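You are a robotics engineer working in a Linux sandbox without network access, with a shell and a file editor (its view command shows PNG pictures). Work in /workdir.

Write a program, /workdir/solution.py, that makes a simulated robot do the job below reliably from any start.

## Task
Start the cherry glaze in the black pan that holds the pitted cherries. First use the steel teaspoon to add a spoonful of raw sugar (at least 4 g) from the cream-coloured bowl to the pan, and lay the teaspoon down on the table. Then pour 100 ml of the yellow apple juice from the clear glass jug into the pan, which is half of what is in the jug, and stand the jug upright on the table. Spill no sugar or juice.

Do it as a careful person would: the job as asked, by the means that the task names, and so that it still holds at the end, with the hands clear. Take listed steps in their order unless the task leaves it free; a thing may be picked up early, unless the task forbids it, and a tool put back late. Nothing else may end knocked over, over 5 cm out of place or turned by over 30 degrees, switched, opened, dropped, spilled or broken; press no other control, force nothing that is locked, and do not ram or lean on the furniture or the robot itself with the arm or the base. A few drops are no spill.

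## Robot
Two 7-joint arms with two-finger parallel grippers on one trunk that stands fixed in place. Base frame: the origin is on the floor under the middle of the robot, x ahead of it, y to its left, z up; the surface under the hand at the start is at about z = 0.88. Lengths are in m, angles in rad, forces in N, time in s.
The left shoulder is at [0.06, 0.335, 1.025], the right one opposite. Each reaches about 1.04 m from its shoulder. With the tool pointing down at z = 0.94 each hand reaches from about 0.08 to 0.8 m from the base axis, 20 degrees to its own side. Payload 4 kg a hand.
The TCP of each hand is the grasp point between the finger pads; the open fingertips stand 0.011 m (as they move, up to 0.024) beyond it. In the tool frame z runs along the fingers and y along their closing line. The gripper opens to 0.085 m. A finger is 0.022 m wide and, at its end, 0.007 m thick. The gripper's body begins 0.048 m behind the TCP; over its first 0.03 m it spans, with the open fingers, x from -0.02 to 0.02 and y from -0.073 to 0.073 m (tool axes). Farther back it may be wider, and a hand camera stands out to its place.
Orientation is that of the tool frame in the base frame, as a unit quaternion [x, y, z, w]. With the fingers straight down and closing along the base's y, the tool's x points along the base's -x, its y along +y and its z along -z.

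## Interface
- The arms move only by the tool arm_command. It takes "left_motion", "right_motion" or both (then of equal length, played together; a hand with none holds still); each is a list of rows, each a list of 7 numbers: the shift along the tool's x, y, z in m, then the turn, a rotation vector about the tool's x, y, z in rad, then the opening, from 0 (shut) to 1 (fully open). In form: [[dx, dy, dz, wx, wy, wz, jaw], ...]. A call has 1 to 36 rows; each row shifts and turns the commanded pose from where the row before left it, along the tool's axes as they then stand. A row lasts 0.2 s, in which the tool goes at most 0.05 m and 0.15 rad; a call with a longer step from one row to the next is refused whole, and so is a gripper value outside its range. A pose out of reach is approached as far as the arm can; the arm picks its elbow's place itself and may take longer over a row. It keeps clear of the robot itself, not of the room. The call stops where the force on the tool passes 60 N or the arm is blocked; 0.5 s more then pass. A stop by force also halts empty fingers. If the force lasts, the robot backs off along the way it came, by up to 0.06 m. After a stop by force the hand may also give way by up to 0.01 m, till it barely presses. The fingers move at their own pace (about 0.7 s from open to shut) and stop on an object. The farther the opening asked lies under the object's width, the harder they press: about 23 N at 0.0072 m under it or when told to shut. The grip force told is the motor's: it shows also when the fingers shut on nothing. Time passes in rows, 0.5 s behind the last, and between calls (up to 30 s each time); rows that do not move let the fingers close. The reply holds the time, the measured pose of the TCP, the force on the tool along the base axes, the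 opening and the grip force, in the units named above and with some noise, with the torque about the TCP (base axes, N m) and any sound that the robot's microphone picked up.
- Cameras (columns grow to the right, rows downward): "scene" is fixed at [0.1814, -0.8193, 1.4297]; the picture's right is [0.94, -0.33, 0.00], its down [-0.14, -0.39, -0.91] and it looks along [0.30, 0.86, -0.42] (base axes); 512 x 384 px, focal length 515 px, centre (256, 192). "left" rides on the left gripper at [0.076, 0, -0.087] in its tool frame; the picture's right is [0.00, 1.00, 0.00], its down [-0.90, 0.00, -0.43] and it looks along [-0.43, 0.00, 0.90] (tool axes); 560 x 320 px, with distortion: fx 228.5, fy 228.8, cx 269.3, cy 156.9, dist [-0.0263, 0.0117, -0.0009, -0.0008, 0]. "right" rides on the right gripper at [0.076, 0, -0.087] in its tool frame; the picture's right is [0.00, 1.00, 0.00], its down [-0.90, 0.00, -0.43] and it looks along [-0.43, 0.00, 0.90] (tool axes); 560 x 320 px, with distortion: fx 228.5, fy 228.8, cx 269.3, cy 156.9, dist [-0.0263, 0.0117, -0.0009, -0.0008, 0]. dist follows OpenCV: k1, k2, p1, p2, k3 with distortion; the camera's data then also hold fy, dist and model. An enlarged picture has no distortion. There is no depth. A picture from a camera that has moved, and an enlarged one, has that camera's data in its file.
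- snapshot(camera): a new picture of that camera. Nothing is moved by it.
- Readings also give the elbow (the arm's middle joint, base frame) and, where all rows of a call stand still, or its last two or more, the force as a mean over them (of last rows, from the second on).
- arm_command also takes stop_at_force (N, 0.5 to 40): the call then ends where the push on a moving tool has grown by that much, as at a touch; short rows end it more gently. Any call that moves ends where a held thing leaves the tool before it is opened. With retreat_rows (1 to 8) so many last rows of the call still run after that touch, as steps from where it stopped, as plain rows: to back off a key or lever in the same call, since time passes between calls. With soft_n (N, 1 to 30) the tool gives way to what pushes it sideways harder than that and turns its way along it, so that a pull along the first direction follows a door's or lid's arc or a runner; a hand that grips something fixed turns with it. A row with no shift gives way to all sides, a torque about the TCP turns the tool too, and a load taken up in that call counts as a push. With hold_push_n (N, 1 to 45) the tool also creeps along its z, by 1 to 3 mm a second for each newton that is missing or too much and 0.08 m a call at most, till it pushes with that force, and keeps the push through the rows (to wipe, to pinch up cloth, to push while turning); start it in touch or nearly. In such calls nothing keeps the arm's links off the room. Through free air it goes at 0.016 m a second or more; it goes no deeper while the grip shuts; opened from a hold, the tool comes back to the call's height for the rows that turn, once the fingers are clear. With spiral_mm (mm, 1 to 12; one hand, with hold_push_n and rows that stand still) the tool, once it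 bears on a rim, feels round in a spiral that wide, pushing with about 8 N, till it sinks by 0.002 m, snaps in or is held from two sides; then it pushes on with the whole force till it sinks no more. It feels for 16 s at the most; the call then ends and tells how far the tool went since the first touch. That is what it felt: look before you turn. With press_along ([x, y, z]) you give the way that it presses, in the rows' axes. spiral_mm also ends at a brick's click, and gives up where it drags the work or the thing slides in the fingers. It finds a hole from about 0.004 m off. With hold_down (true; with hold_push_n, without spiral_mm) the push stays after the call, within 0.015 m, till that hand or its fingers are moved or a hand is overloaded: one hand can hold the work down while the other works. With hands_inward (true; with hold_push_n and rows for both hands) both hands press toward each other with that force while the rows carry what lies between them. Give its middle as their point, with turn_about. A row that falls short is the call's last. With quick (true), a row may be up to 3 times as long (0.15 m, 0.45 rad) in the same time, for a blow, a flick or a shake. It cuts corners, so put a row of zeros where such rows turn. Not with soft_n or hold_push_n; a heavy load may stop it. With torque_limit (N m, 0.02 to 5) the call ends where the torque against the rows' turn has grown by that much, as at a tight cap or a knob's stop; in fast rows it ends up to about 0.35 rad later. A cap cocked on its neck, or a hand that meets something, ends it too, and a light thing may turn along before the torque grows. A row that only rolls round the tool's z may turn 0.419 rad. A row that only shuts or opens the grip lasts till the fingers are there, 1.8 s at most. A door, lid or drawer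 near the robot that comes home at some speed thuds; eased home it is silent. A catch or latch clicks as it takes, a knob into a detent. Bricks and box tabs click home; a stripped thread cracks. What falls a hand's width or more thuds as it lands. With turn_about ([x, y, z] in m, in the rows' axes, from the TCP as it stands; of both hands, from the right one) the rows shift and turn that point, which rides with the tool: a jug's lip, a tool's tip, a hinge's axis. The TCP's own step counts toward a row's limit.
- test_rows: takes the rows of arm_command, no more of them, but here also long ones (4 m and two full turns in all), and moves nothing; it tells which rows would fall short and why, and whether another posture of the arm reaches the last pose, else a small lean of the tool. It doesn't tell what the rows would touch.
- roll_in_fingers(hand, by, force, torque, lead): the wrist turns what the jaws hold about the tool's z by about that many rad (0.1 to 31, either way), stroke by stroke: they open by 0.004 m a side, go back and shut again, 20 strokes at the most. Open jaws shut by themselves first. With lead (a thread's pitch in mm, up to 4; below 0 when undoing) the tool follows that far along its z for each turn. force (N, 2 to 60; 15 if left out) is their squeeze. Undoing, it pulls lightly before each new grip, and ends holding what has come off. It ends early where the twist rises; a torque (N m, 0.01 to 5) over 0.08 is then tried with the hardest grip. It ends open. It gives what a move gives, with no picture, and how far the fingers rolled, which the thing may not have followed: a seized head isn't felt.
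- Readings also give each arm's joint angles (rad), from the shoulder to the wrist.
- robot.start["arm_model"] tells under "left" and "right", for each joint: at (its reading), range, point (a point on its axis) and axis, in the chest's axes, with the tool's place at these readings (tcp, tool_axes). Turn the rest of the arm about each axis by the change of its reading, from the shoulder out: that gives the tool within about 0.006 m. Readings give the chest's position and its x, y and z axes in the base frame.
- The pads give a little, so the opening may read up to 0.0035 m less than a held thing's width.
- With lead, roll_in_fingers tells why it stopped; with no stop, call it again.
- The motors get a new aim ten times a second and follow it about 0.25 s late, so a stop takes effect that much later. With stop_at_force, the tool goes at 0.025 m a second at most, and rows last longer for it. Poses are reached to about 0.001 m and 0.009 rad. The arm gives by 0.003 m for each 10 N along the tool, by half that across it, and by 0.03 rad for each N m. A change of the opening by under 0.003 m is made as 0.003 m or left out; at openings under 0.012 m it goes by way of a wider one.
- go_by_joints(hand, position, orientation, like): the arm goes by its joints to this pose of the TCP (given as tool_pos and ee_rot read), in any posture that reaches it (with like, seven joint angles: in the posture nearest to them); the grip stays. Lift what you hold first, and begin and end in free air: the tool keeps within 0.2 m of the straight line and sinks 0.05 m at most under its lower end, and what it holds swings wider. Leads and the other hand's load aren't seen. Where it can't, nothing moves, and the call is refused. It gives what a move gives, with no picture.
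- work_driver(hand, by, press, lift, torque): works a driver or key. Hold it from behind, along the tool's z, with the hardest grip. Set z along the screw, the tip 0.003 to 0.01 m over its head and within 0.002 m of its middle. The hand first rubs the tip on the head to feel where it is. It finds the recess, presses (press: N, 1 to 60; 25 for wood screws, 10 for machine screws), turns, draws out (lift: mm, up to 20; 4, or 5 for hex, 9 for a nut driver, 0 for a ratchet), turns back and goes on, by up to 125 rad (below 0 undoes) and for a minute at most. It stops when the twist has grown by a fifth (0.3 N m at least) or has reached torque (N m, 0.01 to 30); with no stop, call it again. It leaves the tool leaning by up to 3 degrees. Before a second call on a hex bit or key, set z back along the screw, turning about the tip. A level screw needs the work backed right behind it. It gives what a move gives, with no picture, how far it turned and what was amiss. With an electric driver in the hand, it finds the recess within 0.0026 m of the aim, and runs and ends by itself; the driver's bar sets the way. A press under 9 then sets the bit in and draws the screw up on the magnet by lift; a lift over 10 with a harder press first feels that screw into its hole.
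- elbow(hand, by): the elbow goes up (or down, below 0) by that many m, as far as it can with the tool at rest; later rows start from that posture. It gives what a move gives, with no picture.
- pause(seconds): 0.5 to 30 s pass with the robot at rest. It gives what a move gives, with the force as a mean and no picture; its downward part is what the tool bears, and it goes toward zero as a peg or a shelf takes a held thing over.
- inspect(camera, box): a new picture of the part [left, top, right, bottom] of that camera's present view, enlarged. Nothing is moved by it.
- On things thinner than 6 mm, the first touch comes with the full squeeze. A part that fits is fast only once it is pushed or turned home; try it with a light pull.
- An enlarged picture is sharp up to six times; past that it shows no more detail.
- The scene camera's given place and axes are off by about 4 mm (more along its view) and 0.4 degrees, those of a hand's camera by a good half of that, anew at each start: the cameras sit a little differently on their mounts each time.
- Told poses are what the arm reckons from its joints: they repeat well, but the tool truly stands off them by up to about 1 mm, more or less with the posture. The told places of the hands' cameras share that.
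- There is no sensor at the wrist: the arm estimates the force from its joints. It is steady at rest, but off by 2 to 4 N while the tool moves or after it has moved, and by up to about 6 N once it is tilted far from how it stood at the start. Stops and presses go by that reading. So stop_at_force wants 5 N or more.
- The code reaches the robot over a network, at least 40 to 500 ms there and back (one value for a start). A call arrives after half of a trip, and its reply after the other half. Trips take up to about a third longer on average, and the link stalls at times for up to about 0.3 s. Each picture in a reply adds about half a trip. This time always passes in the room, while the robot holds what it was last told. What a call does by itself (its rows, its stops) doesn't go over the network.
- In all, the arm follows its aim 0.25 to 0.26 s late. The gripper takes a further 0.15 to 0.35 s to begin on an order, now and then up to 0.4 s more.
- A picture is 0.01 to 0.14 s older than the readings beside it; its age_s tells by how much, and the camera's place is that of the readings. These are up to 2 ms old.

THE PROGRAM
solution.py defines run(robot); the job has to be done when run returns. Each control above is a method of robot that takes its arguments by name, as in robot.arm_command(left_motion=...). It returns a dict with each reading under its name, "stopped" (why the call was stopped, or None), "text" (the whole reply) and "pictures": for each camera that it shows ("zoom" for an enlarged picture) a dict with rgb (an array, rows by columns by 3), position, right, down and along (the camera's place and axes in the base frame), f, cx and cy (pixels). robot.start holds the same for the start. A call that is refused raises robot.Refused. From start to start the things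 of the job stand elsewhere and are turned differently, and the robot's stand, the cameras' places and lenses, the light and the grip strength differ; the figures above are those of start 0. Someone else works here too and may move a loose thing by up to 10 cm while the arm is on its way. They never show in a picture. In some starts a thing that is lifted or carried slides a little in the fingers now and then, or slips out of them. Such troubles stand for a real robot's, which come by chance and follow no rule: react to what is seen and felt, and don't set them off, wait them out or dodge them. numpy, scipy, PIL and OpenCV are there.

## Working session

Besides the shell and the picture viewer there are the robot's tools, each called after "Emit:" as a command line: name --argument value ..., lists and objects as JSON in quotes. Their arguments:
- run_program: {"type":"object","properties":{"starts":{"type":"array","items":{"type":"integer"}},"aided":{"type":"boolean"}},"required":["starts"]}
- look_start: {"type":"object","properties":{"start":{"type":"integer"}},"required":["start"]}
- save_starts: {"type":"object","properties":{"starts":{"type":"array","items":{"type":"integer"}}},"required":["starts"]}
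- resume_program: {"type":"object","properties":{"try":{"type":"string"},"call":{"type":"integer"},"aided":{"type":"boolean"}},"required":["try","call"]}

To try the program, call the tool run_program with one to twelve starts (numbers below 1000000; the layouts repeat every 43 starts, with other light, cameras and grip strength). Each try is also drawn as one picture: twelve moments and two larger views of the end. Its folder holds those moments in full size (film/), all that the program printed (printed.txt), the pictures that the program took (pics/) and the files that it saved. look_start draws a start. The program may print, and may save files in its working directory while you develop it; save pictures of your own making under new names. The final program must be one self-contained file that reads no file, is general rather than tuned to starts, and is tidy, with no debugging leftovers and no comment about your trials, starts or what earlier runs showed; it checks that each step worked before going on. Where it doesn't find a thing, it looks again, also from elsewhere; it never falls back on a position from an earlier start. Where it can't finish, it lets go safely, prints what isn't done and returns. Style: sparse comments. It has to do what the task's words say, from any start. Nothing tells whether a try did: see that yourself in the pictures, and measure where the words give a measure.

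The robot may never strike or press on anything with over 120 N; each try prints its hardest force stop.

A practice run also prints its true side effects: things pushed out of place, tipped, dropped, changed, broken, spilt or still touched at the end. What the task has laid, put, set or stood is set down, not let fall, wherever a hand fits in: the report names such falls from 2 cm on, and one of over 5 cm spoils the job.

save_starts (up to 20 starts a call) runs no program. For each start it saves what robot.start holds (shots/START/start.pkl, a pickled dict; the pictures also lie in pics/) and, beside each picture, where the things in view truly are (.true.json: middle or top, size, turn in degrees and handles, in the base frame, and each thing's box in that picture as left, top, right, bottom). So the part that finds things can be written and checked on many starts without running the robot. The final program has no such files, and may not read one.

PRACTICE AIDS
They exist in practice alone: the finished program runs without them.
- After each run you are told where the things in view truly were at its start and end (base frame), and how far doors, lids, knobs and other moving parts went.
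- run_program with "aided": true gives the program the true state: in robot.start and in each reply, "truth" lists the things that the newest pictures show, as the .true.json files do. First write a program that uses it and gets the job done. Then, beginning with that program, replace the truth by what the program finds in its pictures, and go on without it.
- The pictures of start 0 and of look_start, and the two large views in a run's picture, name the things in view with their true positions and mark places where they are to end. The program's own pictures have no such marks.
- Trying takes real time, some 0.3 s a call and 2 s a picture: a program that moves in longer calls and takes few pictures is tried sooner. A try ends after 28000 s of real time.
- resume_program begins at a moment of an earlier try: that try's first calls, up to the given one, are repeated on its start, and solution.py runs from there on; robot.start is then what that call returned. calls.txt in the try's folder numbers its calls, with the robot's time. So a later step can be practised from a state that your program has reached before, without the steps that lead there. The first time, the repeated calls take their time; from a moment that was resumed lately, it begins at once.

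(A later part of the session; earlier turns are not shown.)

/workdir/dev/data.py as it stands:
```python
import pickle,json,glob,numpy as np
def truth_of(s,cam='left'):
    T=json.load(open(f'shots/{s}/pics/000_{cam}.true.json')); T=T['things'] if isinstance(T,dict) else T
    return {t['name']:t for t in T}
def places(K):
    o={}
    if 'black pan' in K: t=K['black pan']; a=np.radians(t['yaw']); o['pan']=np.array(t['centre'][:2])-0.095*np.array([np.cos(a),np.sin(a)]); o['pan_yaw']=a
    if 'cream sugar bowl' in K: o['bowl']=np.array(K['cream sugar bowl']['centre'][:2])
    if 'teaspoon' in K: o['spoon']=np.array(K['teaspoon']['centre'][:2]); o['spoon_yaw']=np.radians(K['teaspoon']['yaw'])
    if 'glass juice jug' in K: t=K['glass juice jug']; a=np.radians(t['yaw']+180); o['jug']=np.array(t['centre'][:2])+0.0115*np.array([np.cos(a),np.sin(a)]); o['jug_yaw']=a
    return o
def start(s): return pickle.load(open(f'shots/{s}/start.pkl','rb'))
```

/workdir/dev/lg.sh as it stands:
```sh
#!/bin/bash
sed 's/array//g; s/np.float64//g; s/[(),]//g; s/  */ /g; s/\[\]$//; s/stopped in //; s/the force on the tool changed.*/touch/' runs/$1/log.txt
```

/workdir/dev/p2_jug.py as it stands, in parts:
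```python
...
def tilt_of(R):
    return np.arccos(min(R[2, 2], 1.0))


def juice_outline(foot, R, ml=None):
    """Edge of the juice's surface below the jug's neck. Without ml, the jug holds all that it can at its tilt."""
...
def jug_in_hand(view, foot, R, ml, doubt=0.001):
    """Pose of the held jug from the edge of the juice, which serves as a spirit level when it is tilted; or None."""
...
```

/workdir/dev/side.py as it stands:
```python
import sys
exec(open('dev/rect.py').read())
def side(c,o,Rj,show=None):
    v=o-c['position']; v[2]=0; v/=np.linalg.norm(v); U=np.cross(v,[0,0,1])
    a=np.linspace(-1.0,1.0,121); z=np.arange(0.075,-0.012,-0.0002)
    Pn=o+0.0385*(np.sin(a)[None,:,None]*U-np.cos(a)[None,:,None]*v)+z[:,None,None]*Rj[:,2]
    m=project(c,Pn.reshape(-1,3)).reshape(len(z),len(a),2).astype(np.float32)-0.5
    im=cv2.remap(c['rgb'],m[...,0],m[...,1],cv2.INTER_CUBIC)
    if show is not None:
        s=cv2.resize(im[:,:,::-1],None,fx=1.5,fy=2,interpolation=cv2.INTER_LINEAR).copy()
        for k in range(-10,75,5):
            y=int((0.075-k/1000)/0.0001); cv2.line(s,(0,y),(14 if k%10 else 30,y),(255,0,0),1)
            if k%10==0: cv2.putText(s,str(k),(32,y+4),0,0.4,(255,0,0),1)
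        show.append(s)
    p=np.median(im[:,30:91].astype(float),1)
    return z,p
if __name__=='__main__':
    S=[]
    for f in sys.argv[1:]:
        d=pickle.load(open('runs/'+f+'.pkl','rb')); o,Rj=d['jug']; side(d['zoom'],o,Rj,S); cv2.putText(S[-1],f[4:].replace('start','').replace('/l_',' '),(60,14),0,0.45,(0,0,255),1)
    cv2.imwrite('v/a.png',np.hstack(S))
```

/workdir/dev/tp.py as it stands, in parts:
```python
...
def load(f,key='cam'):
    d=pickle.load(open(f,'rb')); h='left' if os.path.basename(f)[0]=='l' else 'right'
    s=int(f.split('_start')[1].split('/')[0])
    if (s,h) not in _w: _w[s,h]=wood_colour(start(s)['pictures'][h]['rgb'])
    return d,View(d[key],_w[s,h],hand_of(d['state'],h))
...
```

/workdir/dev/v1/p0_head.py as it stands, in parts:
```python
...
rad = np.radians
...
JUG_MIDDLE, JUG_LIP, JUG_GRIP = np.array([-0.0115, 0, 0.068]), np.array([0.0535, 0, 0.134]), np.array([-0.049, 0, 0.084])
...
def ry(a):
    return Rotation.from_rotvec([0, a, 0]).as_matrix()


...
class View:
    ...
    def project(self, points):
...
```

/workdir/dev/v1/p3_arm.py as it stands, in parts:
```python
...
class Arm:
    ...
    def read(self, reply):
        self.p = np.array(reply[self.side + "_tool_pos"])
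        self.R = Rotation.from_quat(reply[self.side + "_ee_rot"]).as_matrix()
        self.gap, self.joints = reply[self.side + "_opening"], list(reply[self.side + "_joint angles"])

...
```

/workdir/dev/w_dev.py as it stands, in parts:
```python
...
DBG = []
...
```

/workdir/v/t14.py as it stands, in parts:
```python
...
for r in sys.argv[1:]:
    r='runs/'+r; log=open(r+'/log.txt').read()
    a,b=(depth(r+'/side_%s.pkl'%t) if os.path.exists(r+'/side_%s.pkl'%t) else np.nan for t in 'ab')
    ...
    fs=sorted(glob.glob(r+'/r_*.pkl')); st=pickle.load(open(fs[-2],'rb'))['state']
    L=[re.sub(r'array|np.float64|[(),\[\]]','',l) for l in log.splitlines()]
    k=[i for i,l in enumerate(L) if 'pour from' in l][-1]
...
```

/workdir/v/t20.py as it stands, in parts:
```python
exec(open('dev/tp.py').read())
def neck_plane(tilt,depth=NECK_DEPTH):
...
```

Emit:
run_program --starts '[110,114,115,116,119,124,127,92,105,106]' --aided true

```text
start 110: the program ran to its end; ended at 111 s after 60 calls; force stops 0; side effects: none; picture: runs/035_start110/film.png
truly, at the start (base frame, m): teaspoon middle [0.466, 0.27, 0.887], turned -142.0 degrees; cream sugar bowl middle [0.66, 0.2, 0.905], turned -90.0 degrees; black pan middle [0.58, -0.095, 0.933], turned -90.0 degrees; wooden table top [0.7, 0.05, 0.88], turned -90.0 degrees; glass juice jug middle [0.68, -0.263, 0.948], turned -90.0 degrees; pitted cherry middle [0.555, 0.064, 0.895], turned 32.0 degrees; pitted cherry middle [0.537, 0.043, 0.895], turned -30.0 degrees; pitted cherry middle [0.527, 0.021, 0.895], turned -2.0 degrees; pitted cherry middle [0.581, 0.071, 0.895], turned -51.0 degrees; pitted cherry middle [0.569, 0.048, 0.895], turned -103.0 degrees; pitted cherry middle [0.555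, 0.022, 0.895], turned -78.0 degrees; pitted cherry middle [0.594, 0.046, 0.895], turned 180.0 degrees; pitted cherry middle [0.613, 0.063, 0.895], turned -143.0 degrees; pitted cherry middle [0.586, 0.019, 0.896], turned -159.0 degrees; pitted cherry middle [0.633, 0.048, 0.895], turned 102.0 degrees; pitted cherry middle [0.618, 0.024, 0.895], turned 127.0 degrees
truly, at the end (base frame, m): teaspoon middle [0.466, 0.27, 0.887], turned -142.0 degrees; cream sugar bowl middle [0.66, 0.2, 0.905], turned -90.0 degrees; black pan middle [0.58, -0.095, 0.933], turned -90.0 degrees; wooden table top [0.7, 0.05, 0.88], turned -90.0 degrees; glass juice jug middle [0.667, -0.274, 0.948], turned -102.0 degrees; lime middle [0.85, -0.345, 0.924], turned -87.0 degrees; lime middle [0.883, -0.292, 0.925], turned -92.0 degrees; lime middle [0.864, -0.421, 0.925], turned -90.0 degrees; pitted cherry middle [0.598, -0.083, 0.896], turned -69.0 degrees; green apple middle [0.911, -0.365, 0.935], turned -90.0 degrees; lime middle [0.964, -0.387, 0.961], turned -75.0 degrees; green apple middle [0.959, -0.298, 0.936], turned -90.0 degrees; pitted cherry middle [0.662, -0.021, 0.896], turned -135.0 degrees; pitted cherry middle [0.608, -0.023, 0.895], turned -73.0 degrees; green apple middle [0.946, -0.442, 0.934], turned -90.0 degrees; lime middle [0.985, -0.355, 0.924], turned -91.0 degrees
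Done, with 100 ml of juice poured
t 109.2

start 114: the program ran to its end; ended at 101 s after 58 calls; force stops 0; side effects: none; picture: runs/035_start114/film.png
truly, at the start (base frame, m): teaspoon middle [0.512, 0.358, 0.887], turned 64.0 degrees; cream sugar bowl middle [0.66, 0.2, 0.905], turned -90.0 degrees; black pan middle [0.58, -0.095, 0.933], turned -90.0 degrees; wooden table top [0.7, 0.05, 0.88], turned -90.0 degrees; glass juice jug middle [0.68, -0.263, 0.948], turned -90.0 degrees; pitted cherry middle [0.555, 0.064, 0.895], turned 32.0 degrees; pitted cherry middle [0.537, 0.043, 0.895], turned -30.0 degrees; pitted cherry middle [0.527, 0.021, 0.895], turned -2.0 degrees; pitted cherry middle [0.581, 0.071, 0.895], turned -51.0 degrees; pitted cherry middle [0.569, 0.048, 0.895], turned -103.0 degrees; pitted cherry middle [0.555, 0.022, 0.895], turned -78.0 degrees; pitted cherry middle [0.594, 0.046, 0.895], turned 180.0 degrees; pitted cherry middle [0.613, 0.063, 0.895], turned -143.0 degrees; pitted cherry middle [0.586, 0.019, 0.896], turned -159.0 degrees; pitted cherry middle [0.633, 0.048, 0.895], turned 102.0 degrees; pitted cherry middle [0.618, 0.024, 0.895], turned 127.0 degrees
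truly, at the end (base frame, m): teaspoon middle [0.512, 0.358, 0.887], turned 64.0 degrees; cream sugar bowl middle [0.66, 0.2, 0.905], turned -90.0 degrees; black pan middle [0.58, -0.095, 0.933], turned -90.0 degrees; wooden table top [0.7, 0.05, 0.88], turned -90.0 degrees; glass juice jug middle [0.679, -0.259, 0.948], turned -92.0 degrees; lime middle [0.85, -0.345, 0.924], turned -87.0 degrees; lime middle [0.883, -0.292, 0.925], turned -92.0 degrees; lime middle [0.864, -0.421, 0.925], turned -90.0 degrees; green apple middle [0.911, -0.365, 0.935], turned -90.0 degrees; pitted cherry middle [0.556, -0.084, 0.897], turned 93.0 degrees; green apple middle [0.959, -0.298, 0.936], turned -90.0 degrees; lime middle [0.964, -0.387, 0.961], turned -75.0 degrees; green apple middle [0.946, -0.442, 0.934], turned -90.0 degrees; pitted cherry middle [0.66, -0.005, 0.895], turned 78.0 degrees; lime middle [0.985, -0.355, 0.924], turned -91.0 degrees; lime middle [0.977, -0.228, 0.926], turned -93.0 degrees
Done, with 100 ml of juice poured
t 99.7

start 115: the program ran to its end; ended at 92 s after 57 calls; force stops 0; side effects: pitted cherry was pushed out of place; pitted cherry was pushed out of place; picture: runs/035_start115/film.png
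truly, at the start (base frame, m): teaspoon middle [0.432, 0.307, 0.887], turned -61.0 degrees; cream sugar bowl middle [0.56, 0.2, 0.905], turned -90.0 degrees; black pan middle [0.48, -0.095, 0.933], turned -90.0 degrees; wooden table top [0.6, 0.05, 0.88], turned -90.0 degrees; glass juice jug middle [0.58, -0.263, 0.948], turned -90.0 degrees; pitted cherry middle [0.427, 0.021, 0.895], turned -2.0 degrees; pitted cherry middle [0.455, 0.064, 0.895], turned 32.0 degrees; pitted cherry middle [0.437, 0.043, 0.895], turned -30.0 degrees; pitted cherry middle [0.455, 0.022, 0.895], turned -78.0 degrees; pitted cherry middle [0.481, 0.071, 0.895], turned -51.0 degrees; pitted cherry middle [0.469, 0.048, 0.895], turned -103.0 degrees; pitted cherry middle [0.486, 0.019, 0.896], turned -159.0 degrees; pitted cherry middle [0.494, 0.046, 0.895], turned 180.0 degrees; pitted cherry middle [0.527, 0.003, 0.895], turned 81.0 degrees; pitted cherry middle [0.513, 0.063, 0.895], turned -143.0 degrees; pitted cherry middle [0.518, 0.024, 0.895], turned 127.0 degrees
truly, at the end (base frame, m): teaspoon middle [0.432, 0.307, 0.887], turned -61.0 degrees; cream sugar bowl middle [0.56, 0.2, 0.905], turned -90.0 degrees; black pan middle [0.48, -0.095, 0.933], turned -90.0 degrees; wooden table top [0.6, 0.05, 0.88], turned -90.0 degrees; glass juice jug middle [0.58, -0.257, 0.948], turned -90.0 degrees; lime middle [0.75, -0.345, 0.924], turned -87.0 degrees; lime middle [0.783, -0.292, 0.925], turned -92.0 degrees; lime middle [0.764, -0.421, 0.925], turned -90.0 degrees; green apple middle [0.811, -0.365, 0.935], turned -90.0 degrees; red cherry middle [0.655, 0.343, 0.896], turned 160.0 degrees; pitted cherry middle [0.538, -0.048, 0.895], turned -95.0 degrees; red cherry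 middle [0.673, 0.363, 0.896], turned 110.0 degrees; cherry stone middle [0.644, 0.486, 0.887], turned -43.0 degrees; red cherry middle [0.661, 0.317, 0.896], turned -149.0 degrees; cherry stone middle [0.643, 0.498, 0.887], turned -90.0 degrees; steel stone dish middle [0.655, 0.49, 0.895], turned -90.0 degrees
Done, with 97 ml of juice poured
t 91.7

start 116: the program ran to its end; ended at 271 s after 167 calls; force stops 0; side effects: spilled 70 ml or g; something was spilt; picture: runs/035_start116/film.png
truly, at the start (base frame, m): teaspoon middle [0.558, 0.302, 0.887], turned -137.0 degrees; cream sugar bowl middle [0.66, 0.15, 0.905], turned -90.0 degrees; black pan middle [0.58, -0.145, 0.933], turned -90.0 degrees; wooden table top [0.7, 0.0, 0.88], turned -90.0 degrees; glass juice jug middle [0.68, -0.313, 0.948], turned -90.0 degrees; pitted cherry middle [0.537, -0.007, 0.895], turned -30.0 degrees; pitted cherry middle [0.555, 0.014, 0.895], turned 32.0 degrees; pitted cherry middle [0.527, -0.029, 0.895], turned -2.0 degrees; pitted cherry middle [0.569, -0.002, 0.895], turned -103.0 degrees; pitted cherry middle [0.581, 0.021, 0.895], turned -51.0 degrees; pitted cherry middle [0.555, -0.028, 0.895], turned -78.0 degrees; pitted cherry middle [0.594, -0.004, 0.895], turned 180.0 degrees; pitted cherry middle [0.586, -0.031, 0.896], turned -159.0 degrees; pitted cherry middle [0.613, 0.013, 0.895], turned -143.0 degrees; pitted cherry middle [0.618, -0.026, 0.895], turned 127.0 degrees; pitted cherry middle [0.633, -0.002, 0.895], turned 102.0 degrees
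truly, at the end (base frame, m): teaspoon middle [0.558, 0.302, 0.887], turned -137.0 degrees; cream sugar bowl middle [0.66, 0.15, 0.905], turned -90.0 degrees; black pan middle [0.58, -0.145, 0.933], turned -90.0 degrees; wooden table top [0.7, 0.0, 0.88], turned -90.0 degrees; glass juice jug middle [0.673, -0.306, 0.948], turned -92.0 degrees; lime middle [0.85, -0.395, 0.924], turned -87.0 degrees; lime middle [0.883, -0.342, 0.925], turned -92.0 degrees; lime middle [0.864, -0.471, 0.925], turned -90.0 degrees; green apple middle [0.911, -0.415, 0.935], turned -90.0 degrees; pitted cherry middle [0.647, -0.085, 0.895], turned 96.0 degrees; pitted cherry middle [0.624, -0.07, 0.895], turned -161.0 degrees; green apple middle [0.959, -0.348, 0.936], turned -90.0 degrees; lime middle [0.964, -0.437, 0.961], turned -75.0 degrees; pitted cherry middle [0.663, -0.059, 0.895], turned -79.0 degrees; pitted cherry middle [0.527, -0.079, 0.895], turned -22.0 degrees; pitted cherry middle [0.594, -0.053, 0.895], turned 154.0 degrees
Done, with 99 ml of juice poured
t 270.4

start 119: the program ran to its end; ended at 97 s after 57 calls; force stops 0; side effects: spilled 55 ml or g; something was spilt; picture: runs/035_start119/film.png
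truly, at the start (base frame, m): teaspoon middle [0.473, 0.289, 0.887], turned -159.0 degrees; cream sugar bowl middle [0.61, 0.25, 0.905], turned -90.0 degrees; black pan middle [0.53, -0.045, 0.933], turned -90.0 degrees; wooden table top [0.65, 0.1, 0.88], turned -90.0 degrees; glass juice jug middle [0.63, -0.213, 0.948], turned -90.0 degrees; pitted cherry middle [0.477, 0.071, 0.895], turned -2.0 degrees; pitted cherry middle [0.505, 0.072, 0.895], turned -78.0 degrees; pitted cherry middle [0.487, 0.093, 0.895], turned -30.0 degrees; pitted cherry middle [0.505, 0.114, 0.895], turned 32.0 degrees; pitted cherry middle [0.536, 0.069, 0.896], turned -159.0 degrees; pitted cherry middle [0.519, 0.098, 0.895], turned -103.0 degrees; pitted cherry middle [0.531, 0.121, 0.895], turned -51.0 degrees; pitted cherry middle [0.577, 0.053, 0.895], turned 81.0 degrees; pitted cherry middle [0.544, 0.096, 0.895], turned 180.0 degrees; pitted cherry middle [0.568, 0.074, 0.895], turned 127.0 degrees; pitted cherry middle [0.6, 0.046, 0.895], turned 153.0 degrees
truly, at the end (base frame, m): teaspoon middle [0.473, 0.289, 0.887], turned -159.0 degrees; cream sugar bowl middle [0.61, 0.25, 0.905], turned -90.0 degrees; black pan middle [0.53, -0.045, 0.933], turned -90.0 degrees; wooden table top [0.65, 0.1, 0.88], turned -90.0 degrees; glass juice jug middle [0.629, -0.212, 0.948], turned -91.0 degrees; lime middle [0.8, -0.295, 0.924], turned -87.0 degrees; lime middle [0.833, -0.242, 0.925], turned -92.0 degrees; lime middle [0.814, -0.371, 0.925], turned -90.0 degrees; green apple middle [0.861, -0.315, 0.935], turned -90.0 degrees; pitted cherry middle [0.607, 0.017, 0.895], turned 81.0 degrees; green apple middle [0.909, -0.248, 0.936], turned -90.0 degrees; lime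 middle [0.914, -0.337, 0.961], turned -75.0 degrees; red cherry middle [0.705, 0.393, 0.896], turned 160.0 degrees; red cherry middle [0.711, 0.367, 0.896], turned -149.0 degrees; green apple middle [0.896, -0.392, 0.934], turned -90.0 degrees; pitted cherry middle [0.491, 0.019, 0.895], turned 58.0 degrees
Done, with 105 ml of juice poured
t 96.7

start 124: the program ran to its end; ended at 196 s after 110 calls; force stops 0; side effects: none; picture: runs/035_start124/film.png
truly, at the start (base frame, m): teaspoon middle [0.422, 0.277, 0.887], turned -56.0 degrees; cream sugar bowl middle [0.61, 0.15, 0.905], turned -90.0 degrees; black pan middle [0.53, -0.145, 0.933], turned -90.0 degrees; wooden table top [0.65, 0.0, 0.88], turned -90.0 degrees; glass juice jug middle [0.63, -0.313, 0.948], turned -90.0 degrees; pitted cherry middle [0.505, 0.014, 0.895], turned 32.0 degrees; pitted cherry middle [0.531, 0.021, 0.895], turned -51.0 degrees; pitted cherry middle [0.477, -0.029, 0.895], turned -2.0 degrees; pitted cherry middle [0.487, -0.007, 0.895], turned -30.0 degrees; pitted cherry middle [0.505, -0.028, 0.895], turned -78.0 degrees; pitted cherry middle [0.519, -0.002, 0.895], turned -103.0 degrees; pitted cherry middle [0.536, -0.031, 0.896], turned -159.0 degrees; pitted cherry middle [0.563, 0.013, 0.895], turned -143.0 degrees; pitted cherry middle [0.544, -0.004, 0.895], turned 180.0 degrees; pitted cherry middle [0.577, -0.047, 0.895], turned 81.0 degrees; pitted cherry middle [0.583, -0.002, 0.895], turned 102.0 degrees
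truly, at the end (base frame, m): teaspoon middle [0.422, 0.277, 0.887], turned -56.0 degrees; cream sugar bowl middle [0.61, 0.15, 0.905], turned -90.0 degrees; black pan middle [0.53, -0.145, 0.933], turned -90.0 degrees; wooden table top [0.65, 0.0, 0.88], turned -90.0 degrees; glass juice jug middle [0.631, -0.303, 0.948], turned -90.0 degrees; lime middle [0.8, -0.395, 0.924], turned -87.0 degrees; lime middle [0.833, -0.342, 0.925], turned -92.0 degrees; lime middle [0.814, -0.471, 0.925], turned -90.0 degrees; green apple middle [0.861, -0.415, 0.935], turned -90.0 degrees; green apple middle [0.909, -0.348, 0.936], turned -90.0 degrees; lime middle [0.914, -0.437, 0.961], turned -75.0 degrees; pitted cherry middle [0.593, -0.066, 0.895], turned 17.0 degrees; pitted cherry middle [0.539, -0.07, 0.895], turned 179.0 degrees; steel stone dish middle [0.705, 0.44, 0.895], turned -90.0 degrees; green apple middle [0.896, -0.492, 0.934], turned -90.0 degrees; cherry stone middle [0.704, 0.418, 0.887], turned -168.0 degrees
Done, with 99 ml of juice poured
t 194.7

start 127: the program ran to its end; ended at 150 s after 66 calls; force stops 0; side effects: spilled 6 ml or g; something was spilt; picture: runs/035_start127/film.png
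truly, at the start (base frame, m): teaspoon middle [0.405, 0.408, 0.887], turned 148.0 degrees; cream sugar bowl middle [0.56, 0.25, 0.905], turned -90.0 degrees; black pan middle [0.48, -0.045, 0.933], turned -90.0 degrees; wooden table top [0.6, 0.1, 0.88], turned -90.0 degrees; glass juice jug middle [0.58, -0.213, 0.948], turned -90.0 degrees; pitted cherry middle [0.427, 0.071, 0.895], turned -2.0 degrees; pitted cherry middle [0.455, 0.072, 0.895], turned -78.0 degrees; pitted cherry middle [0.437, 0.093, 0.895], turned -30.0 degrees; pitted cherry middle [0.486, 0.069, 0.896], turned -159.0 degrees; pitted cherry middle [0.469, 0.098, 0.895], turned -103.0 degrees; pitted cherry middle [0.527, 0.053, 0.895], turned 81.0 degrees; pitted cherry middle [0.455, 0.114, 0.895], turned 32.0 degrees; pitted cherry middle [0.494, 0.096, 0.895], turned 180.0 degrees; pitted cherry middle [0.518, 0.074, 0.895], turned 127.0 degrees; pitted cherry middle [0.55, 0.046, 0.895], turned 153.0 degrees; pitted cherry middle [0.481, 0.121, 0.895], turned -51.0 degrees
truly, at the end (base frame, m): teaspoon middle [0.405, 0.408, 0.887], turned 148.0 degrees; cream sugar bowl middle [0.56, 0.25, 0.905], turned -90.0 degrees; black pan middle [0.48, -0.045, 0.933], turned -90.0 degrees; wooden table top [0.6, 0.1, 0.88], turned -90.0 degrees; glass juice jug middle [0.578, -0.218, 0.948], turned -90.0 degrees; lime middle [0.75, -0.295, 0.924], turned -87.0 degrees; lime middle [0.783, -0.242, 0.925], turned -92.0 degrees; lime middle [0.764, -0.371, 0.925], turned -90.0 degrees; green apple middle [0.811, -0.315, 0.935], turned -90.0 degrees; red cherry middle [0.655, 0.393, 0.896], turned 160.0 degrees; red cherry middle [0.661, 0.367, 0.896], turned -149.0 degrees; red cherry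 middle [0.673, 0.413, 0.896], turned 110.0 degrees; red cherry middle [0.685, 0.384, 0.896], turned -100.0 degrees; white cherry bowl middle [0.685, 0.385, 0.901], turned -90.0 degrees; red cherry middle [0.684, 0.354, 0.896], turned -90.0 degrees; pitted cherry middle [0.476, -0.007, 0.897], turned 3.0 degrees
Done, with 95 ml of juice poured
t 148.7

start 92: the program ran to its end; ended at 99 s after 62 calls; force stops 0; side effects: none; picture: runs/035_start92/film.png
truly, at the start (base frame, m): teaspoon middle [0.524, 0.325, 0.887], turned 158.0 degrees; cream sugar bowl middle [0.66, 0.15, 0.905], turned -90.0 degrees; black pan middle [0.58, -0.145, 0.933], turned -90.0 degrees; wooden table top [0.7, 0.0, 0.88], turned -90.0 degrees; glass juice jug middle [0.68, -0.313, 0.948], turned -90.0 degrees; pitted cherry middle [0.527, -0.029, 0.895], turned -2.0 degrees; pitted cherry middle [0.537, -0.007, 0.895], turned -30.0 degrees; pitted cherry middle [0.555, -0.028, 0.895], turned -78.0 degrees; pitted cherry middle [0.555, 0.014, 0.895], turned 32.0 degrees; pitted cherry middle [0.569, -0.002, 0.895], turned -103.0 degrees; pitted cherry middle [0.586, -0.031, 0.896], turned -159.0 degrees; pitted cherry middle [0.581, 0.021, 0.895], turned -51.0 degrees; pitted cherry middle [0.594, -0.004, 0.895], turned 180.0 degrees; pitted cherry middle [0.618, -0.026, 0.895], turned 127.0 degrees; pitted cherry middle [0.627, -0.047, 0.895], turned 81.0 degrees; pitted cherry middle [0.613, 0.013, 0.895], turned -143.0 degrees
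truly, at the end (base frame, m): teaspoon middle [0.524, 0.325, 0.887], turned 158.0 degrees; cream sugar bowl middle [0.66, 0.15, 0.905], turned -90.0 degrees; black pan middle [0.58, -0.145, 0.933], turned -90.0 degrees; wooden table top [0.7, 0.0, 0.88], turned -90.0 degrees; glass juice jug middle [0.678, -0.311, 0.948], turned -90.0 degrees; lime middle [0.85, -0.395, 0.924], turned -87.0 degrees; lime middle [0.883, -0.342, 0.925], turned -92.0 degrees; lime middle [0.864, -0.471, 0.925], turned -90.0 degrees; pitted cherry middle [0.599, -0.134, 0.896], turned 108.0 degrees; green apple middle [0.911, -0.415, 0.935], turned -90.0 degrees; pitted cherry middle [0.64, -0.106, 0.895], turned -84.0 degrees; green apple middle [0.959, -0.348, 0.936], turned -90.0 degrees; lime middle [0.964, -0.437, 0.961], turned -75.0 degrees; pitted cherry middle [0.514, -0.104, 0.897], turned -156.0 degrees; pitted cherry middle [0.665, -0.067, 0.895], turned -167.0 degrees; green apple middle [0.946, -0.492, 0.934], turned -90.0 degrees
Done, with 116 ml of juice poured
t 98.7

start 105: the program ran to its end; ended at 88 s after 57 calls; force stops 0; side effects: none; picture: runs/035_start105/film.png
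truly, at the start (base frame, m): teaspoon middle [0.474, 0.285, 0.887], turned 158.0 degrees; cream sugar bowl middle [0.61, 0.15, 0.905], turned -90.0 degrees; black pan middle [0.53, -0.145, 0.933], turned -90.0 degrees; wooden table top [0.65, 0.0, 0.88], turned -90.0 degrees; glass juice jug middle [0.63, -0.313, 0.948], turned -90.0 degrees; pitted cherry middle [0.505, 0.014, 0.895], turned 32.0 degrees; pitted cherry middle [0.477, -0.028, 0.895], turned -2.0 degrees; pitted cherry middle [0.531, 0.021, 0.895], turned -51.0 degrees; pitted cherry middle [0.487, -0.007, 0.895], turned -30.0 degrees; pitted cherry middle [0.505, -0.028, 0.895], turned -78.0 degrees; pitted cherry middle [0.519, -0.002, 0.895], turned -103.0 degrees; pitted cherry middle [0.536, -0.031, 0.896], turned -159.0 degrees; pitted cherry middle [0.563, 0.013, 0.895], turned -143.0 degrees; pitted cherry middle [0.544, -0.004, 0.895], turned 180.0 degrees; pitted cherry middle [0.577, -0.047, 0.895], turned 81.0 degrees; pitted cherry middle [0.568, -0.026, 0.895], turned 127.0 degrees
truly, at the end (base frame, m): teaspoon middle [0.474, 0.285, 0.887], turned 158.0 degrees; cream sugar bowl middle [0.61, 0.15, 0.905], turned -90.0 degrees; black pan middle [0.53, -0.145, 0.933], turned -90.0 degrees; wooden table top [0.65, 0.0, 0.88], turned -90.0 degrees; glass juice jug middle [0.628, -0.309, 0.948], turned -90.0 degrees; lime middle [0.8, -0.394, 0.924], turned -87.0 degrees; lime middle [0.834, -0.342, 0.925], turned -92.0 degrees; lime middle [0.814, -0.471, 0.925], turned -90.0 degrees; green apple middle [0.861, -0.415, 0.935], turned -90.0 degrees; pitted cherry middle [0.558, -0.103, 0.895], turned -30.0 degrees; pitted cherry middle [0.479, -0.113, 0.895], turned 27.0 degrees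; pitted cherry middle [0.604, -0.08, 0.895], turned 60.0 degrees; green apple middle [0.909, -0.348, 0.936], turned -90.0 degrees; lime middle [0.914, -0.437, 0.961], turned -75.0 degrees; steel stone dish middle [0.705, 0.44, 0.895], turned -90.0 degrees; green apple middle [0.896, -0.492, 0.934], turned -90.0 degrees
Done, with 106 ml of juice poured
t 88.0

start 106: the program ran to its end; ended at 95 s after 62 calls; force stops 0; side effects: spilled 20 ml or g; something was spilt; picture: runs/035_start106/film.png
truly, at the start (base frame, m): teaspoon middle [0.465, 0.382, 0.887], turned -14.0 degrees; cream sugar bowl middle [0.66, 0.2, 0.905], turned -90.0 degrees; black pan middle [0.58, -0.095, 0.933], turned -90.0 degrees; wooden table top [0.7, 0.05, 0.88], turned -90.0 degrees; glass juice jug middle [0.68, -0.263, 0.948], turned -90.0 degrees; pitted cherry middle [0.527, 0.021, 0.895], turned -2.0 degrees; pitted cherry middle [0.537, 0.043, 0.895], turned -30.0 degrees; pitted cherry middle [0.555, 0.022, 0.895], turned -78.0 degrees; pitted cherry middle [0.586, 0.019, 0.896], turned -159.0 degrees; pitted cherry middle [0.569, 0.048, 0.895], turned -103.0 degrees; pitted cherry middle [0.555, 0.064, 0.895], turned 32.0 degrees; pitted cherry middle [0.594, 0.046, 0.895], turned 180.0 degrees; pitted cherry middle [0.581, 0.071, 0.895], turned -51.0 degrees; pitted cherry middle [0.627, 0.003, 0.895], turned 81.0 degrees; pitted cherry middle [0.618, 0.024, 0.895], turned 127.0 degrees; pitted cherry middle [0.613, 0.063, 0.895], turned -143.0 degrees
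truly, at the end (base frame, m): teaspoon middle [0.465, 0.382, 0.887], turned -14.0 degrees; cream sugar bowl middle [0.66, 0.2, 0.905], turned -90.0 degrees; black pan middle [0.58, -0.095, 0.933], turned -90.0 degrees; wooden table top [0.7, 0.05, 0.88], turned -90.0 degrees; glass juice jug middle [0.68, -0.257, 0.948], turned -90.0 degrees; lime middle [0.85, -0.345, 0.924], turned -87.0 degrees; lime middle [0.883, -0.292, 0.925], turned -92.0 degrees; lime middle [0.864, -0.421, 0.925], turned -90.0 degrees; green apple middle [0.911, -0.365, 0.935], turned -90.0 degrees; pitted cherry middle [0.619, -0.061, 0.904], turned 81.0 degrees; green apple middle [0.959, -0.298, 0.936], turned -90.0 degrees; lime middle [0.964, -0.387, 0.961], turned -75.0 degrees; green apple middle [0.946, -0.442, 0.934], turned -90.0 degrees; pitted cherry middle [0.648, 0.002, 0.897], turned 50.0 degrees; lime middle [0.985, -0.355, 0.924], turned -91.0 degrees; lime middle [0.977, -0.228, 0.926], turned -93.0 degrees
Done, with 98 ml of juice poured
t 94.9
```

```bash
cd /workdir; for s in 110 114 115 116 119 124 127 92 105 106; do echo "== $s"; bash dev/lg.sh 035_start$s | grep -E "jug_in_hand (4|3)|pouring_jug|pour|after|juice_level|offset|FAILED" | cut -c1-150; done; python3 v/t14.py $(for s in 110 114 115 116 119 124 127 92 105 106; do echo 035_start$s; done) | cut -c1-60
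```

```text
== 110
 24.8 #006 juice_level [-2.6 1.4] 45.1 
 36.6 #008 juice_level [-2.9 1.1] 45.7 
 59.5 #012 jug_in_hand 30 [-1.2 0.7 -1.5] 1.8 'true' [-0.9 -0.6 -3.3] 2.0 [1.0 -0.0]
 65.3 #013 jug_in_hand 46 [-0.7 -0.3 -0.3] 0.8 'true' [-0.1 -0.7 -2.3] 1.0 [1.0 0.0]
 69.1 #014 jug_in_hand 48 [-1. -0.2 0.4] 0.6 'true' [ 0.7 -1.4 -1.9] 0.2 [1.0 0.0]
 69.1 pour from 200
 69.1 offset [ 1.6 1.2 -3.4]
 83.6 #015 pouring_jug 78.7 [-2.8 -0.2 -0.7] 2.0 'true' [ 0. -1.7 -2. ] 0.3 [0.87]
 89.1 poured
 90.5 #016 after 'true' [ 0.2 -1. -2.3] -0.1
 95.5 #017 jug_in_hand 30 [ 0.1 0.3 -4.2] 1.0 'true' [-0.4 -1.5 -2.5] 0.1 [1.0 -2.7]
 106.7 #018 juice_level [-3.9 0.5] 20.4 
== 114
 19.6 #006 juice_level [-0.4 2.8] 49.7 
 33.1 #008 juice_level [0.2 3.1] 49.5 
 54.7 #012 jug_in_hand 30 [ 0.2 -0.4 1.6] 0.1 'true' [0.7 0.1 0.4] -0.5 [1.0 0.0]
 58.8 #013 jug_in_hand 46 [-0.5 0.1 2.5] 0.4 'true' [ 0.7 0.3 -0. ] 0.2 [1.0 0.0]
 62.0 #014 jug_in_hand 48 [-0.7 0.1 2.9] 0.1 'true' [ 0.4 0.7 -0.1] 0.0 [1.0 0.0]
 62.0 pour from 200
 62.0 offset [3.3 0.7 1.2]
 75.3 #015 pouring_jug 78.6 [-3.3 0.4 3.1] 2.0 'true' [0.4 0.5 0. ] -0.6 [0.97]
 80.0 poured
 81.2 #016 after 'true' [0.4 0.8 0.3] -0.4
 87.1 #017 jug_in_hand 30 [ 0.1 0.1 -0.5] -0.1 'true' [0.6 0.8 0.1] -0.1 [1.0 1.3]
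 96.9 #018 juice_level [-0. 2.7] 25.1 
== 115
 20.8 #006 juice_level [-0.3 4.3] 48.5 
 33.7 #008 juice_level [-0.2 4.3] 48.4 
 53.8 #012 jug_in_hand 30 [-0.2 -0.5 1.8] 0.2 'true' [ 0.9 -0.6 -0.2] -0.2 [1.0 0.0]
 57.4 #013 jug_in_hand 46 [-0.7 -0.7 1.1] 0.3 'true' [0.9 0.2 0.1] 0.0 [1.0 0.0]
 60.2 #014 jug_in_hand 48 [-0.8 -0.7 1. ] -0.0 'true' [ 0.8 0. -0.3] 0.0 [1.0 0.0]
 60.2 pour from 200
 60.2 offset [5.7 0.8 0. ]
 72.5 #015 pouring_jug 78.7 [-1.8 -0.5 2.1] 0.3 'true' [ 2.1 0.2 -0. ] -0.7 [0.95]
 76.4 poured
 77.5 #016 after 'true' [1.6 0.1 0.7] -1.4
 81.1 #017 jug_in_hand 30 [ 1.3 -0.1 0.1] -0.4 'true' [2.2 0.4 0.7] -0.9 [1.0 4.6]
 89.9 #018 juice_level [-0.4 3.9] 24.6 
== 116
 18.2 #006 juice_level [-1.7 0.5] 52.3 
 25.3 #008 juice_level [-1.7 1.1] 52.8 
 59.1 #012 jug_in_hand 30 [-0.4 -0.2 1.3] 0.6 'true' [ 0.3 0.1 -0.4] 0.0 [0.99 0.0]
 63.4 #013 jug_in_hand 46 [-0.7 0. 1.4] 0.2 'true' [ 0.4 -0. -0.3] 0.3 [1.0 0.0]
 66.4 #014 jug_in_hand 48 [-0.6 -0.2 0.8] 0.1 'true' [ 0.2 -0. -0.1] -0.2 [1.0 0.0]
 66.4 pour from 200
 66.4 offset [1.7 1.9 3.8]
 79.6 #015 pouring_jug 78.9 [-0.2 -0.3 2.7] -1.9 'true' [ 2.5 -0.5 1.9] -2.9 [0.88]
 86.9 #016 pouring_jug 78.4 [-0.4 0.3 2.6] 0.8 'true' [ 3.2 0. -0.3] -1.4 [0.97]
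 91.6 poured
 92.8 #017 after 'true' [ 4.1 0.2 -0.1] -1.7
 97.2 #018 jug_in_hand 30 [3.1 0.3 3.1] -2.7 'true' [ 3.2 0.2 -0.4] -2.0 [1.0 -9.1]
 108.2 #019 juice_level [-1.4 0.6] 30.7 
 123.4 #023 juice_level [-1.5 0.6] 31.3 
 132.2 #025 juice_level [-1.6 0.4] 30.8 
 148.7 #029 jug_in_hand 30 [-0.4 0.3 1. ] 0.5 'true' [ 1. -0.3 0.3] -0.2 [1.0 0.0]
 152.7 #030 jug_in_hand 46 [-0.7 0.4 2.8] 0.5 'true' [ 1.1 -0.6 -0.1] 0.1 [0.91 0.0]
 155.8 #031 jug_in_hand 48 [-0.8 0.2 1.8] 0.8 'true' [ 0.9 -0.1 -0.1] -0.1 [0.98 0.0]
 155.8 pour from 112
 155.8 offset [2.5 1.6 1.8]
 167.5 #032 pouring_jug 78.5 [-1.8 0.3 1.6] 0.3 'true' [1. 0.4 0.6] -0.5 [0.89]
 172.1 poured
 173.2 #033 after 'true' [2.6 0.1 0.7] -1.4
 177.4 #034 jug_in_hand 30 [0.9 0.7 0.7] -0.5 'true' [ 2.1 -0.2 1.1] -0.9 [0.99 4.5]
 186.9 #035 juice_level [-1.3 0.4] 29.1 
 201.0 #039 juice_level [-1.2 0.5] 29.7 
 207.7 #041 juice_level [-1.3 0.7] 29.5 
 229.4 #045 jug_in_hand 30 [-0.7 -0.3 0.4] -0.1 'true' [1.5 0.5 0.4] -0.0 [0.99 0.0]
 233.7 #046 jug_in_hand 46 [-0.4 -0.7 0. ] 0.8 'true' [ 0.7 0.2 -0.1] -0.1 [1.0 0.0]
 236.8 #047 jug_in_hand 48 [-0.6 0.2 1.6] 0.0 'true' [ 0.9 0.1 -0.1] -0.6 [0.87 0.0]
 236.8 pour from 106
 236.8 offset [2.5 2.5 1.6]
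 248.6 #048 pouring_jug 78.6 [-0.9 0.7 -0.1] -0.6 'true' [1.2 1.4 0.4] -1.6 [0.89]
 253.3 poured
 254.4 #049 after 'true' [2. 0.5 0.5] -1.7
 258.9 #050 jug_in_hand 30 [0.9 0.6 0.5] -1.3 'true' [2.3 0.6 0.4] -2.0 [1.0 1.6]
 268.4 #051 juice_level [-2.2 0.9] 28.0 
== 119
 21.8 #006 juice_level [ 0. -0.5] 44.8 
 32.5 #008 juice_level [-0.5 -0.2] 44.9 
 58.2 #012 jug_in_hand 30 [-0.2 0.1 0.3] 0.6 'true' [ 0.5 0.2 -0.1] -0.1 [0.9 0.0]
 61.7 #013 jug_in_hand 46 [-0.5 0.3 1.3] 0.1 'true' [0.5 0.4 0.3] 0.1 [1.0 0.0]
 64.2 #014 jug_in_hand 48 [-1. 0.1 2.2] 0.2 'true' [ 0.5 -0.2 -0.5] 0.1 [1.0 0.0]
 64.2 pour from 200
 64.2 offset [ 1. 0.6 -3.7]
 76.4 #015 pouring_jug 78.8 [-2. 0. -0.7] 1.5 'true' [-0.3 -0. -0.7] 0.2 [0.9]
 80.5 poured
 81.6 #016 after 'true' [ 0.8 0.1 -0.4] 0.1
 85.4 #017 jug_in_hand 30 [-0.5 -0.3 -2.8] -0.1 'true' [ 0.7 0.2 -0.8] 0.2 [1.0 -0.2]
 94.9 #018 juice_level [-0.2 -0.2] 18.8 
== 124
 18.0 #006 juice_level [1.7 3. ] 52.3 
 25.1 #008 juice_level [2. 3.6] 52.0 
 56.9 #012 jug_in_hand 30 [-0.4 0.1 1.2] 0.4 'true' [ 1.5 0.4 -0.5] 0.0 [0.99 0.0]
 61.2 #013 jug_in_hand 46 [ 0.9 -0.1 0.6] -0.7 'true' [ 2.2 -0.5 -1.5] -0.9 [1.0 0.0]
 64.4 #014 jug_in_hand 48 [ 1. -0.1 -0.6] -0.5 'true' [ 3.2 0.1 -1.5] -1.2 [1.0 0.0]
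 64.4 pour from 200
 64.4 offset [ 4.6 -1.8 3.8]
 78.0 #015 pouring_jug 78.7 [ 0.5 -0.3 -3.9] -1.0 'true' [ 2.9 -0.5 -1.7] -0.7 [1.0]
 82.9 poured
 84.1 #016 after 'true' [ 3. -0.7 -1.2] -0.8
 88.5 #017 jug_in_hand 30 [ 2. -0.4 -2.8] -0.8 'true' [ 3.3 -0.6 -1.9] -1.4 [1.0 5.1]
 99.4 #018 juice_level [1.7 3.1] 29.2 
 115.8 #022 juice_level [1.5 3.1] 29.5 
 129.0 #024 juice_level [2. 2.8] 29.1 
 152.3 #028 jug_in_hand 30 [-0.2 -0.3 1.3] 0.1 'true' [ 1.2 0.7 -0.5] 0.1 [1.0 0.0]
 156.7 #029 jug_in_hand 46 [-0.5 -0. 2.3] 0.9 'true' [ 0.7 0.8 -0.8] 0.1 [1.0 0.0]
 160.0 #030 jug_in_hand 48 [-0. 0. -1.1] 0.5 'true' [ 1.7 0.5 -3.1] -1.2 [1.0 0.0]
 160.0 pour from 107
 160.0 offset [ 4.2 -1.4 1.3]
 172.5 #031 pouring_jug 78.9 [ 0.3 -0.1 -5.8] -1.2 'true' [ 0.9 0.3 -2.8] -0.9 [0.89]
 177.3 poured
 178.5 #032 after 'true' [ 1.6 0.4 -2.5] -1.1
 183.1 #033 jug_in_hand 30 [ 0.5 -0.1 -1.9] -0.6 'true' [ 1.2 0.6 -2.5] -0.9 [0.99 3.8]
 192.5 #034 juice_level [2.4 2.9] 27.8 
== 127
 22.4 #006 juice_level [-1.1 1.5] 50.4 
 42.9 #008 juice_level [-1.5 1.1] 50.4 
 82.1 #012 jug_in_hand 30 [-0.4 -0. 1.9] 0.3 'true' [ 0.6 -0.1 -0.6] -0.2 [1.0 0.0]
 87.1 #013 jug_in_hand 46 [ 2.4 0.4 -0.6] -2.0 'true' [ 3. 0.6 -2.8] -2.8 [1.0 -0.0]
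 90.9 #014 jug_in_hand 48 [0. 0.1 0.3] -0.3 'true' [ 1. -0.4 -1.9] -0.2 [1.0 0.0]
 90.9 pour from 200
 90.9 offset [2. 1.7 1.9]
 105.6 #015 pouring_jug 78.6 [-2.9 -0.2 1.8] 2.0 'true' [ 0.5 0.1 -2.7] -0.6 [0.84]
 111.0 poured
 112.4 #016 after 'true' [ 0.8 0.1 -1.9] -1.0
 117.7 #017 jug_in_hand 30 [ 1.3 -0.7 -10.3] -0.1 'true' [ 1.7 -0.5 -7.3] 0.2 [1.0 3.3]
 146.1 #018 juice_level [-1.6 1.2] 26.9 
== 92
 15.8 #006 juice_level [-1.3 2.5] 49.6 
 23.1 #008 juice_level [-1.3 2.3] 49.7 
 49.1 #012 jug_in_hand 30 [-0.2 -0.2 1.6] 0.3 'true' [ 0.3 0.6 -0.7] 0.2 [0.99 0.0]
 53.1 #013 jug_in_hand 46 [-0.5 -0.5 1.3] 0.4 'true' [ 0.5 0.5 -0.2] 0.1 [1.0 0.0]
 55.9 #014 jug_in_hand 48 [-0.6 -0.4 2. ] 0.2 'true' [1.2 0.6 0.3] 0.6 [1.0 0.0]
 55.9 pour from 200
 55.9 offset [3. 2.4 1.1]
 68.9 #015 pouring_jug 78.5 [ 5.5 -0.2 -1.8] -7.2 'true' [5.6 0.9 3.2] -4.5 [1.0]
 77.2 #016 pouring_jug 78.6 [-0.1 0.1 -1.3] 1.6 'true' [0.5 0.7 6.1] 1.4 [1.0]
 81.7 poured
 82.8 #017 after 'true' [1. 0.8 5.1] 1.4
 86.8 #018 jug_in_hand 30 [-0.8 0.1 1.7] 1.5 'true' [0.2 1.2 5.2] 1.3 [1.0 -14.2]
 96.8 #019 juice_level [-1.4 2.6] 21.0 
== 105
 16.2 #006 juice_level [-0.9 2.9] 52.7 
 33.8 #008 juice_level [-1.1 2.6] 52.6 
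 47.6 #012 jug_in_hand 30 [ 1.1 -0.3 1.9] 3.6 'true' [ 0.1 -0.1 0.1] 3.8 [1.0 0.0]
 51.2 #013 jug_in_hand 46 [-0.8 -0.2 0.1] 0.6 'true' [-0.1 0.7 -2.5] 0.2 [0.93 0.0]
 54.3 #014 jug_in_hand 48 [ 2.6 -0.1 -1.8] -1.0 'true' [ 3.5 0.1 -3.6] -1.2 [1.0 0.0]
 54.3 pour from 200
 54.3 offset [3.1 1.2 4.2]
 67.9 #015 pouring_jug 78.6 [ 0.4 -0.6 -5.7] 0.2 'true' [ 0.8 0.2 -2.4] 0.4 [1.0]
 72.3 poured
 73.4 #016 after 'true' [ 1. 0.3 -1.8] -0.0
 77.3 #017 jug_in_hand 30 [ 0.7 0.5 -2.8] 0.7 'true' [ 1.4 0.9 -2.1] 0.0 [1.0 2.9]
 86.1 #018 juice_level [-0.4 2. ] 26.5 
== 106
 16.8 #006 juice_level [0.1 5.2] 47.7 
 24.9 #008 juice_level [0.1 5.3] 48.7 
 52.7 #012 jug_in_hand 30 [-0.2 -0.4 2.7] 0.1 'true' [ 0.4 -0. -0.7] -0.2 [0.97 0.0]
 56.6 #013 jug_in_hand 46 [-1.1 -0.7 1.9] 0.5 'true' [ 0.7 0.6 -1. ] 0.2 [1.0 0.0]
 60.2 #014 jug_in_hand 48 [-0.9 -0.6 3. ] 0.1 'true' [ 0.7 0.8 -0.6] 0.8 [1.0 0.0]
 60.2 pour from 200
 60.2 offset [ 5.9 0. -0.8]
 73.1 #015 pouring_jug 78.3 [-2. -0.5 -1.4] 1.0 'true' [ 1.1 1.1 -1. ] 0.7 [1.0]
 77.5 poured
 78.6 #016 after 'true' [ 1. 0.4 -0.8] -0.1
 82.4 #017 jug_in_hand 30 [ 3. -0.2 -9.1] -1.2 'true' [ 3.9 0.5 -5.8] -1.2 [0.97 3.3]
 92.9 #018 juice_level [0.2 5.5] 23.5 
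035_start110 nan nan true nan gauge ['100'] F 24.9 dt 0.0 | 
035_start114 nan nan true nan gauge ['100'] F 23.5 dt 0.0 | 
035_start115 nan nan true nan gauge ['97'] F 22.9 dt 0.0 | 4
035_start116 43.0 21.8 true 100 gauge ['99'] F 21.1 dt 0.0 |
035_start119 44.4 nan true nan gauge ['105'] F 37.1 dt 0.0 |
035_start124 44.4 22.2 true 98 gauge ['99'] F 25.4 dt 0.0 | 
035_start127 nan nan true nan gauge ['95'] F 40.4 dt 0.0 | 4
035_start92 44.0 18.2 true 117 gauge ['116'] F 19.9 dt 0.0 |
035_start105 45.2 22.6 true 96 gauge ['106'] F 21.4 dt 0.0 |
035_start106 44.8 22.0 true 99 gauge ['98'] F 24.3 dt 0.0 | 
```

```bash
cd /workdir && cat > v/t21.py <<'E'
exec(open('dev/tp.py').read())
import re
def start(s): 
    f=glob.glob('runs/035_start%d/pics/000_right.png'%s)[0]; return dict(pictures=dict(right=dict(rgb=cv2.imread(f)[:,:,::-1])))
T=[]
for r in sorted(glob.glob('runs/035_start*')):
    L=[re.sub(r'array|np.float64|[(),\[\]]','',l).split() for l in open(r+'/log.txt')]
    lev=[(i,float(l[5])) for i,l in enumerate(L) if len(l)>5 and l[2]=='juice_level']; k=0
    for i,l in enumerate(L):
        if len(l)>2 and l[2]=='after':
            d,v=load(r+'/r_%s.pkl'%l[1][1:]); off=pickle.load(open(r+'/offset%d.pkl'%k,'rb')); k+=1
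            o,R=d['poses']['right']; g=200-(lev[0][1]-[x for j,x in lev if j>i][0])*4.05
            s='%s gauge-left %.0f true pitch %s'%(r[5:],g,l[-1])
            for ml in (100,130):
                DBG.clear(); res=jug_in_hand(v,o+R@off,R,ml,doubt=30)
                s+=' | '+('None' if res is None else '%.1f ml %.0f sh %.2f z %.1f'%(np.degrees(tilt_of(res[1])-tilt_of(R)),ml+DBG[-1][1],DBG[-1][0],1000*(R.T@(res[0]-o-R@off+(res[1]-R)@JUG_MIDDLE))[2]))
                if ml==100: keep=(*res,ml+DBG[-1][1])
            print(s)
            im=cv2.resize(d['cam']['rgb'][:170,180:360,::-1],None,fx=2,fy=2,interpolation=cv2.INTER_CUBIC).copy()
            for u in v.project(juice_outline(keep[0],keep[1]@ry(-rad(0.65)),keep[2])[0]): cv2.circle(im,(int((u[0]-180)*2),int(u[1]*2)),1,(0,0,255),-1)
            cv2.putText(im,r[14:],(4,18),0,0.6,(0,255,255),2); T.append(im)
while len(T)%5: T.append(T[0]*0)
cv2.imwrite('v/b.png',np.vstack([np.hstack(T[i:i+5]) for i in range(0,len(T),5)]))
E
python3 v/t21.py
```

```text
035_start105 gauge-left 94 true pitch -0.0 | 0.8 ml 101 sh 1.00 z -3.5 | 0.7 ml 101 sh 1.00 z -3.5
035_start106 gauge-left 102 true pitch -0.1 | 0.6 ml 103 sh 1.00 z -2.9 | 0.5 ml 103 sh 1.00 z -3.0
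035_start110 gauge-left 100 true pitch -0.1 | 1.0 ml 97 sh 1.00 z -3.9 | 0.9 ml 97 sh 1.00 z -4.0
035_start114 gauge-left 100 true pitch -0.4 | 0.5 ml 103 sh 1.00 z -1.7 | 0.4 ml 103 sh 1.00 z -1.7
035_start115 gauge-left 103 true pitch -1.4 | -0.2 ml 109 sh 1.00 z -1.6 | -0.2 ml 109 sh 1.00 z -1.6
035_start116 gauge-left 113 true pitch -1.7 | -1.1 ml 119 sh 1.00 z -3.0 | -1.1 ml 119 sh 1.00 z -3.1
035_start116 gauge-left 106 true pitch -1.4 | -0.1 ml 110 sh 1.00 z -0.0 | -0.1 ml 110 sh 1.00 z -0.1
035_start116 gauge-left 102 true pitch -1.7 | -0.7 ml 106 sh 0.86 z 1.6 | -0.8 ml 126 sh 0.87 z -3.6
035_start119 gauge-left 95 true pitch 0.1 | 0.7 ml 101 sh 1.00 z -2.2 | 0.6 ml 101 sh 1.00 z -2.2
035_start124 gauge-left 106 true pitch -0.8 | -0.4 ml 109 sh 1.00 z -2.5 | -0.4 ml 109 sh 1.00 z -2.5
035_start124 gauge-left 101 true pitch -1.1 | -0.1 ml 104 sh 1.00 z -1.8 | -0.1 ml 104 sh 1.00 z -1.9
035_start127 gauge-left 105 true pitch -1.0 | 0.1 ml 106 sh 1.00 z -3.5 | 0.1 ml 106 sh 1.00 z -3.5
035_start92 gauge-left 84 true pitch 1.4 | 2.4 ml 86 sh 0.99 z 3.1 | 2.3 ml 86 sh 0.99 z 3.0
```

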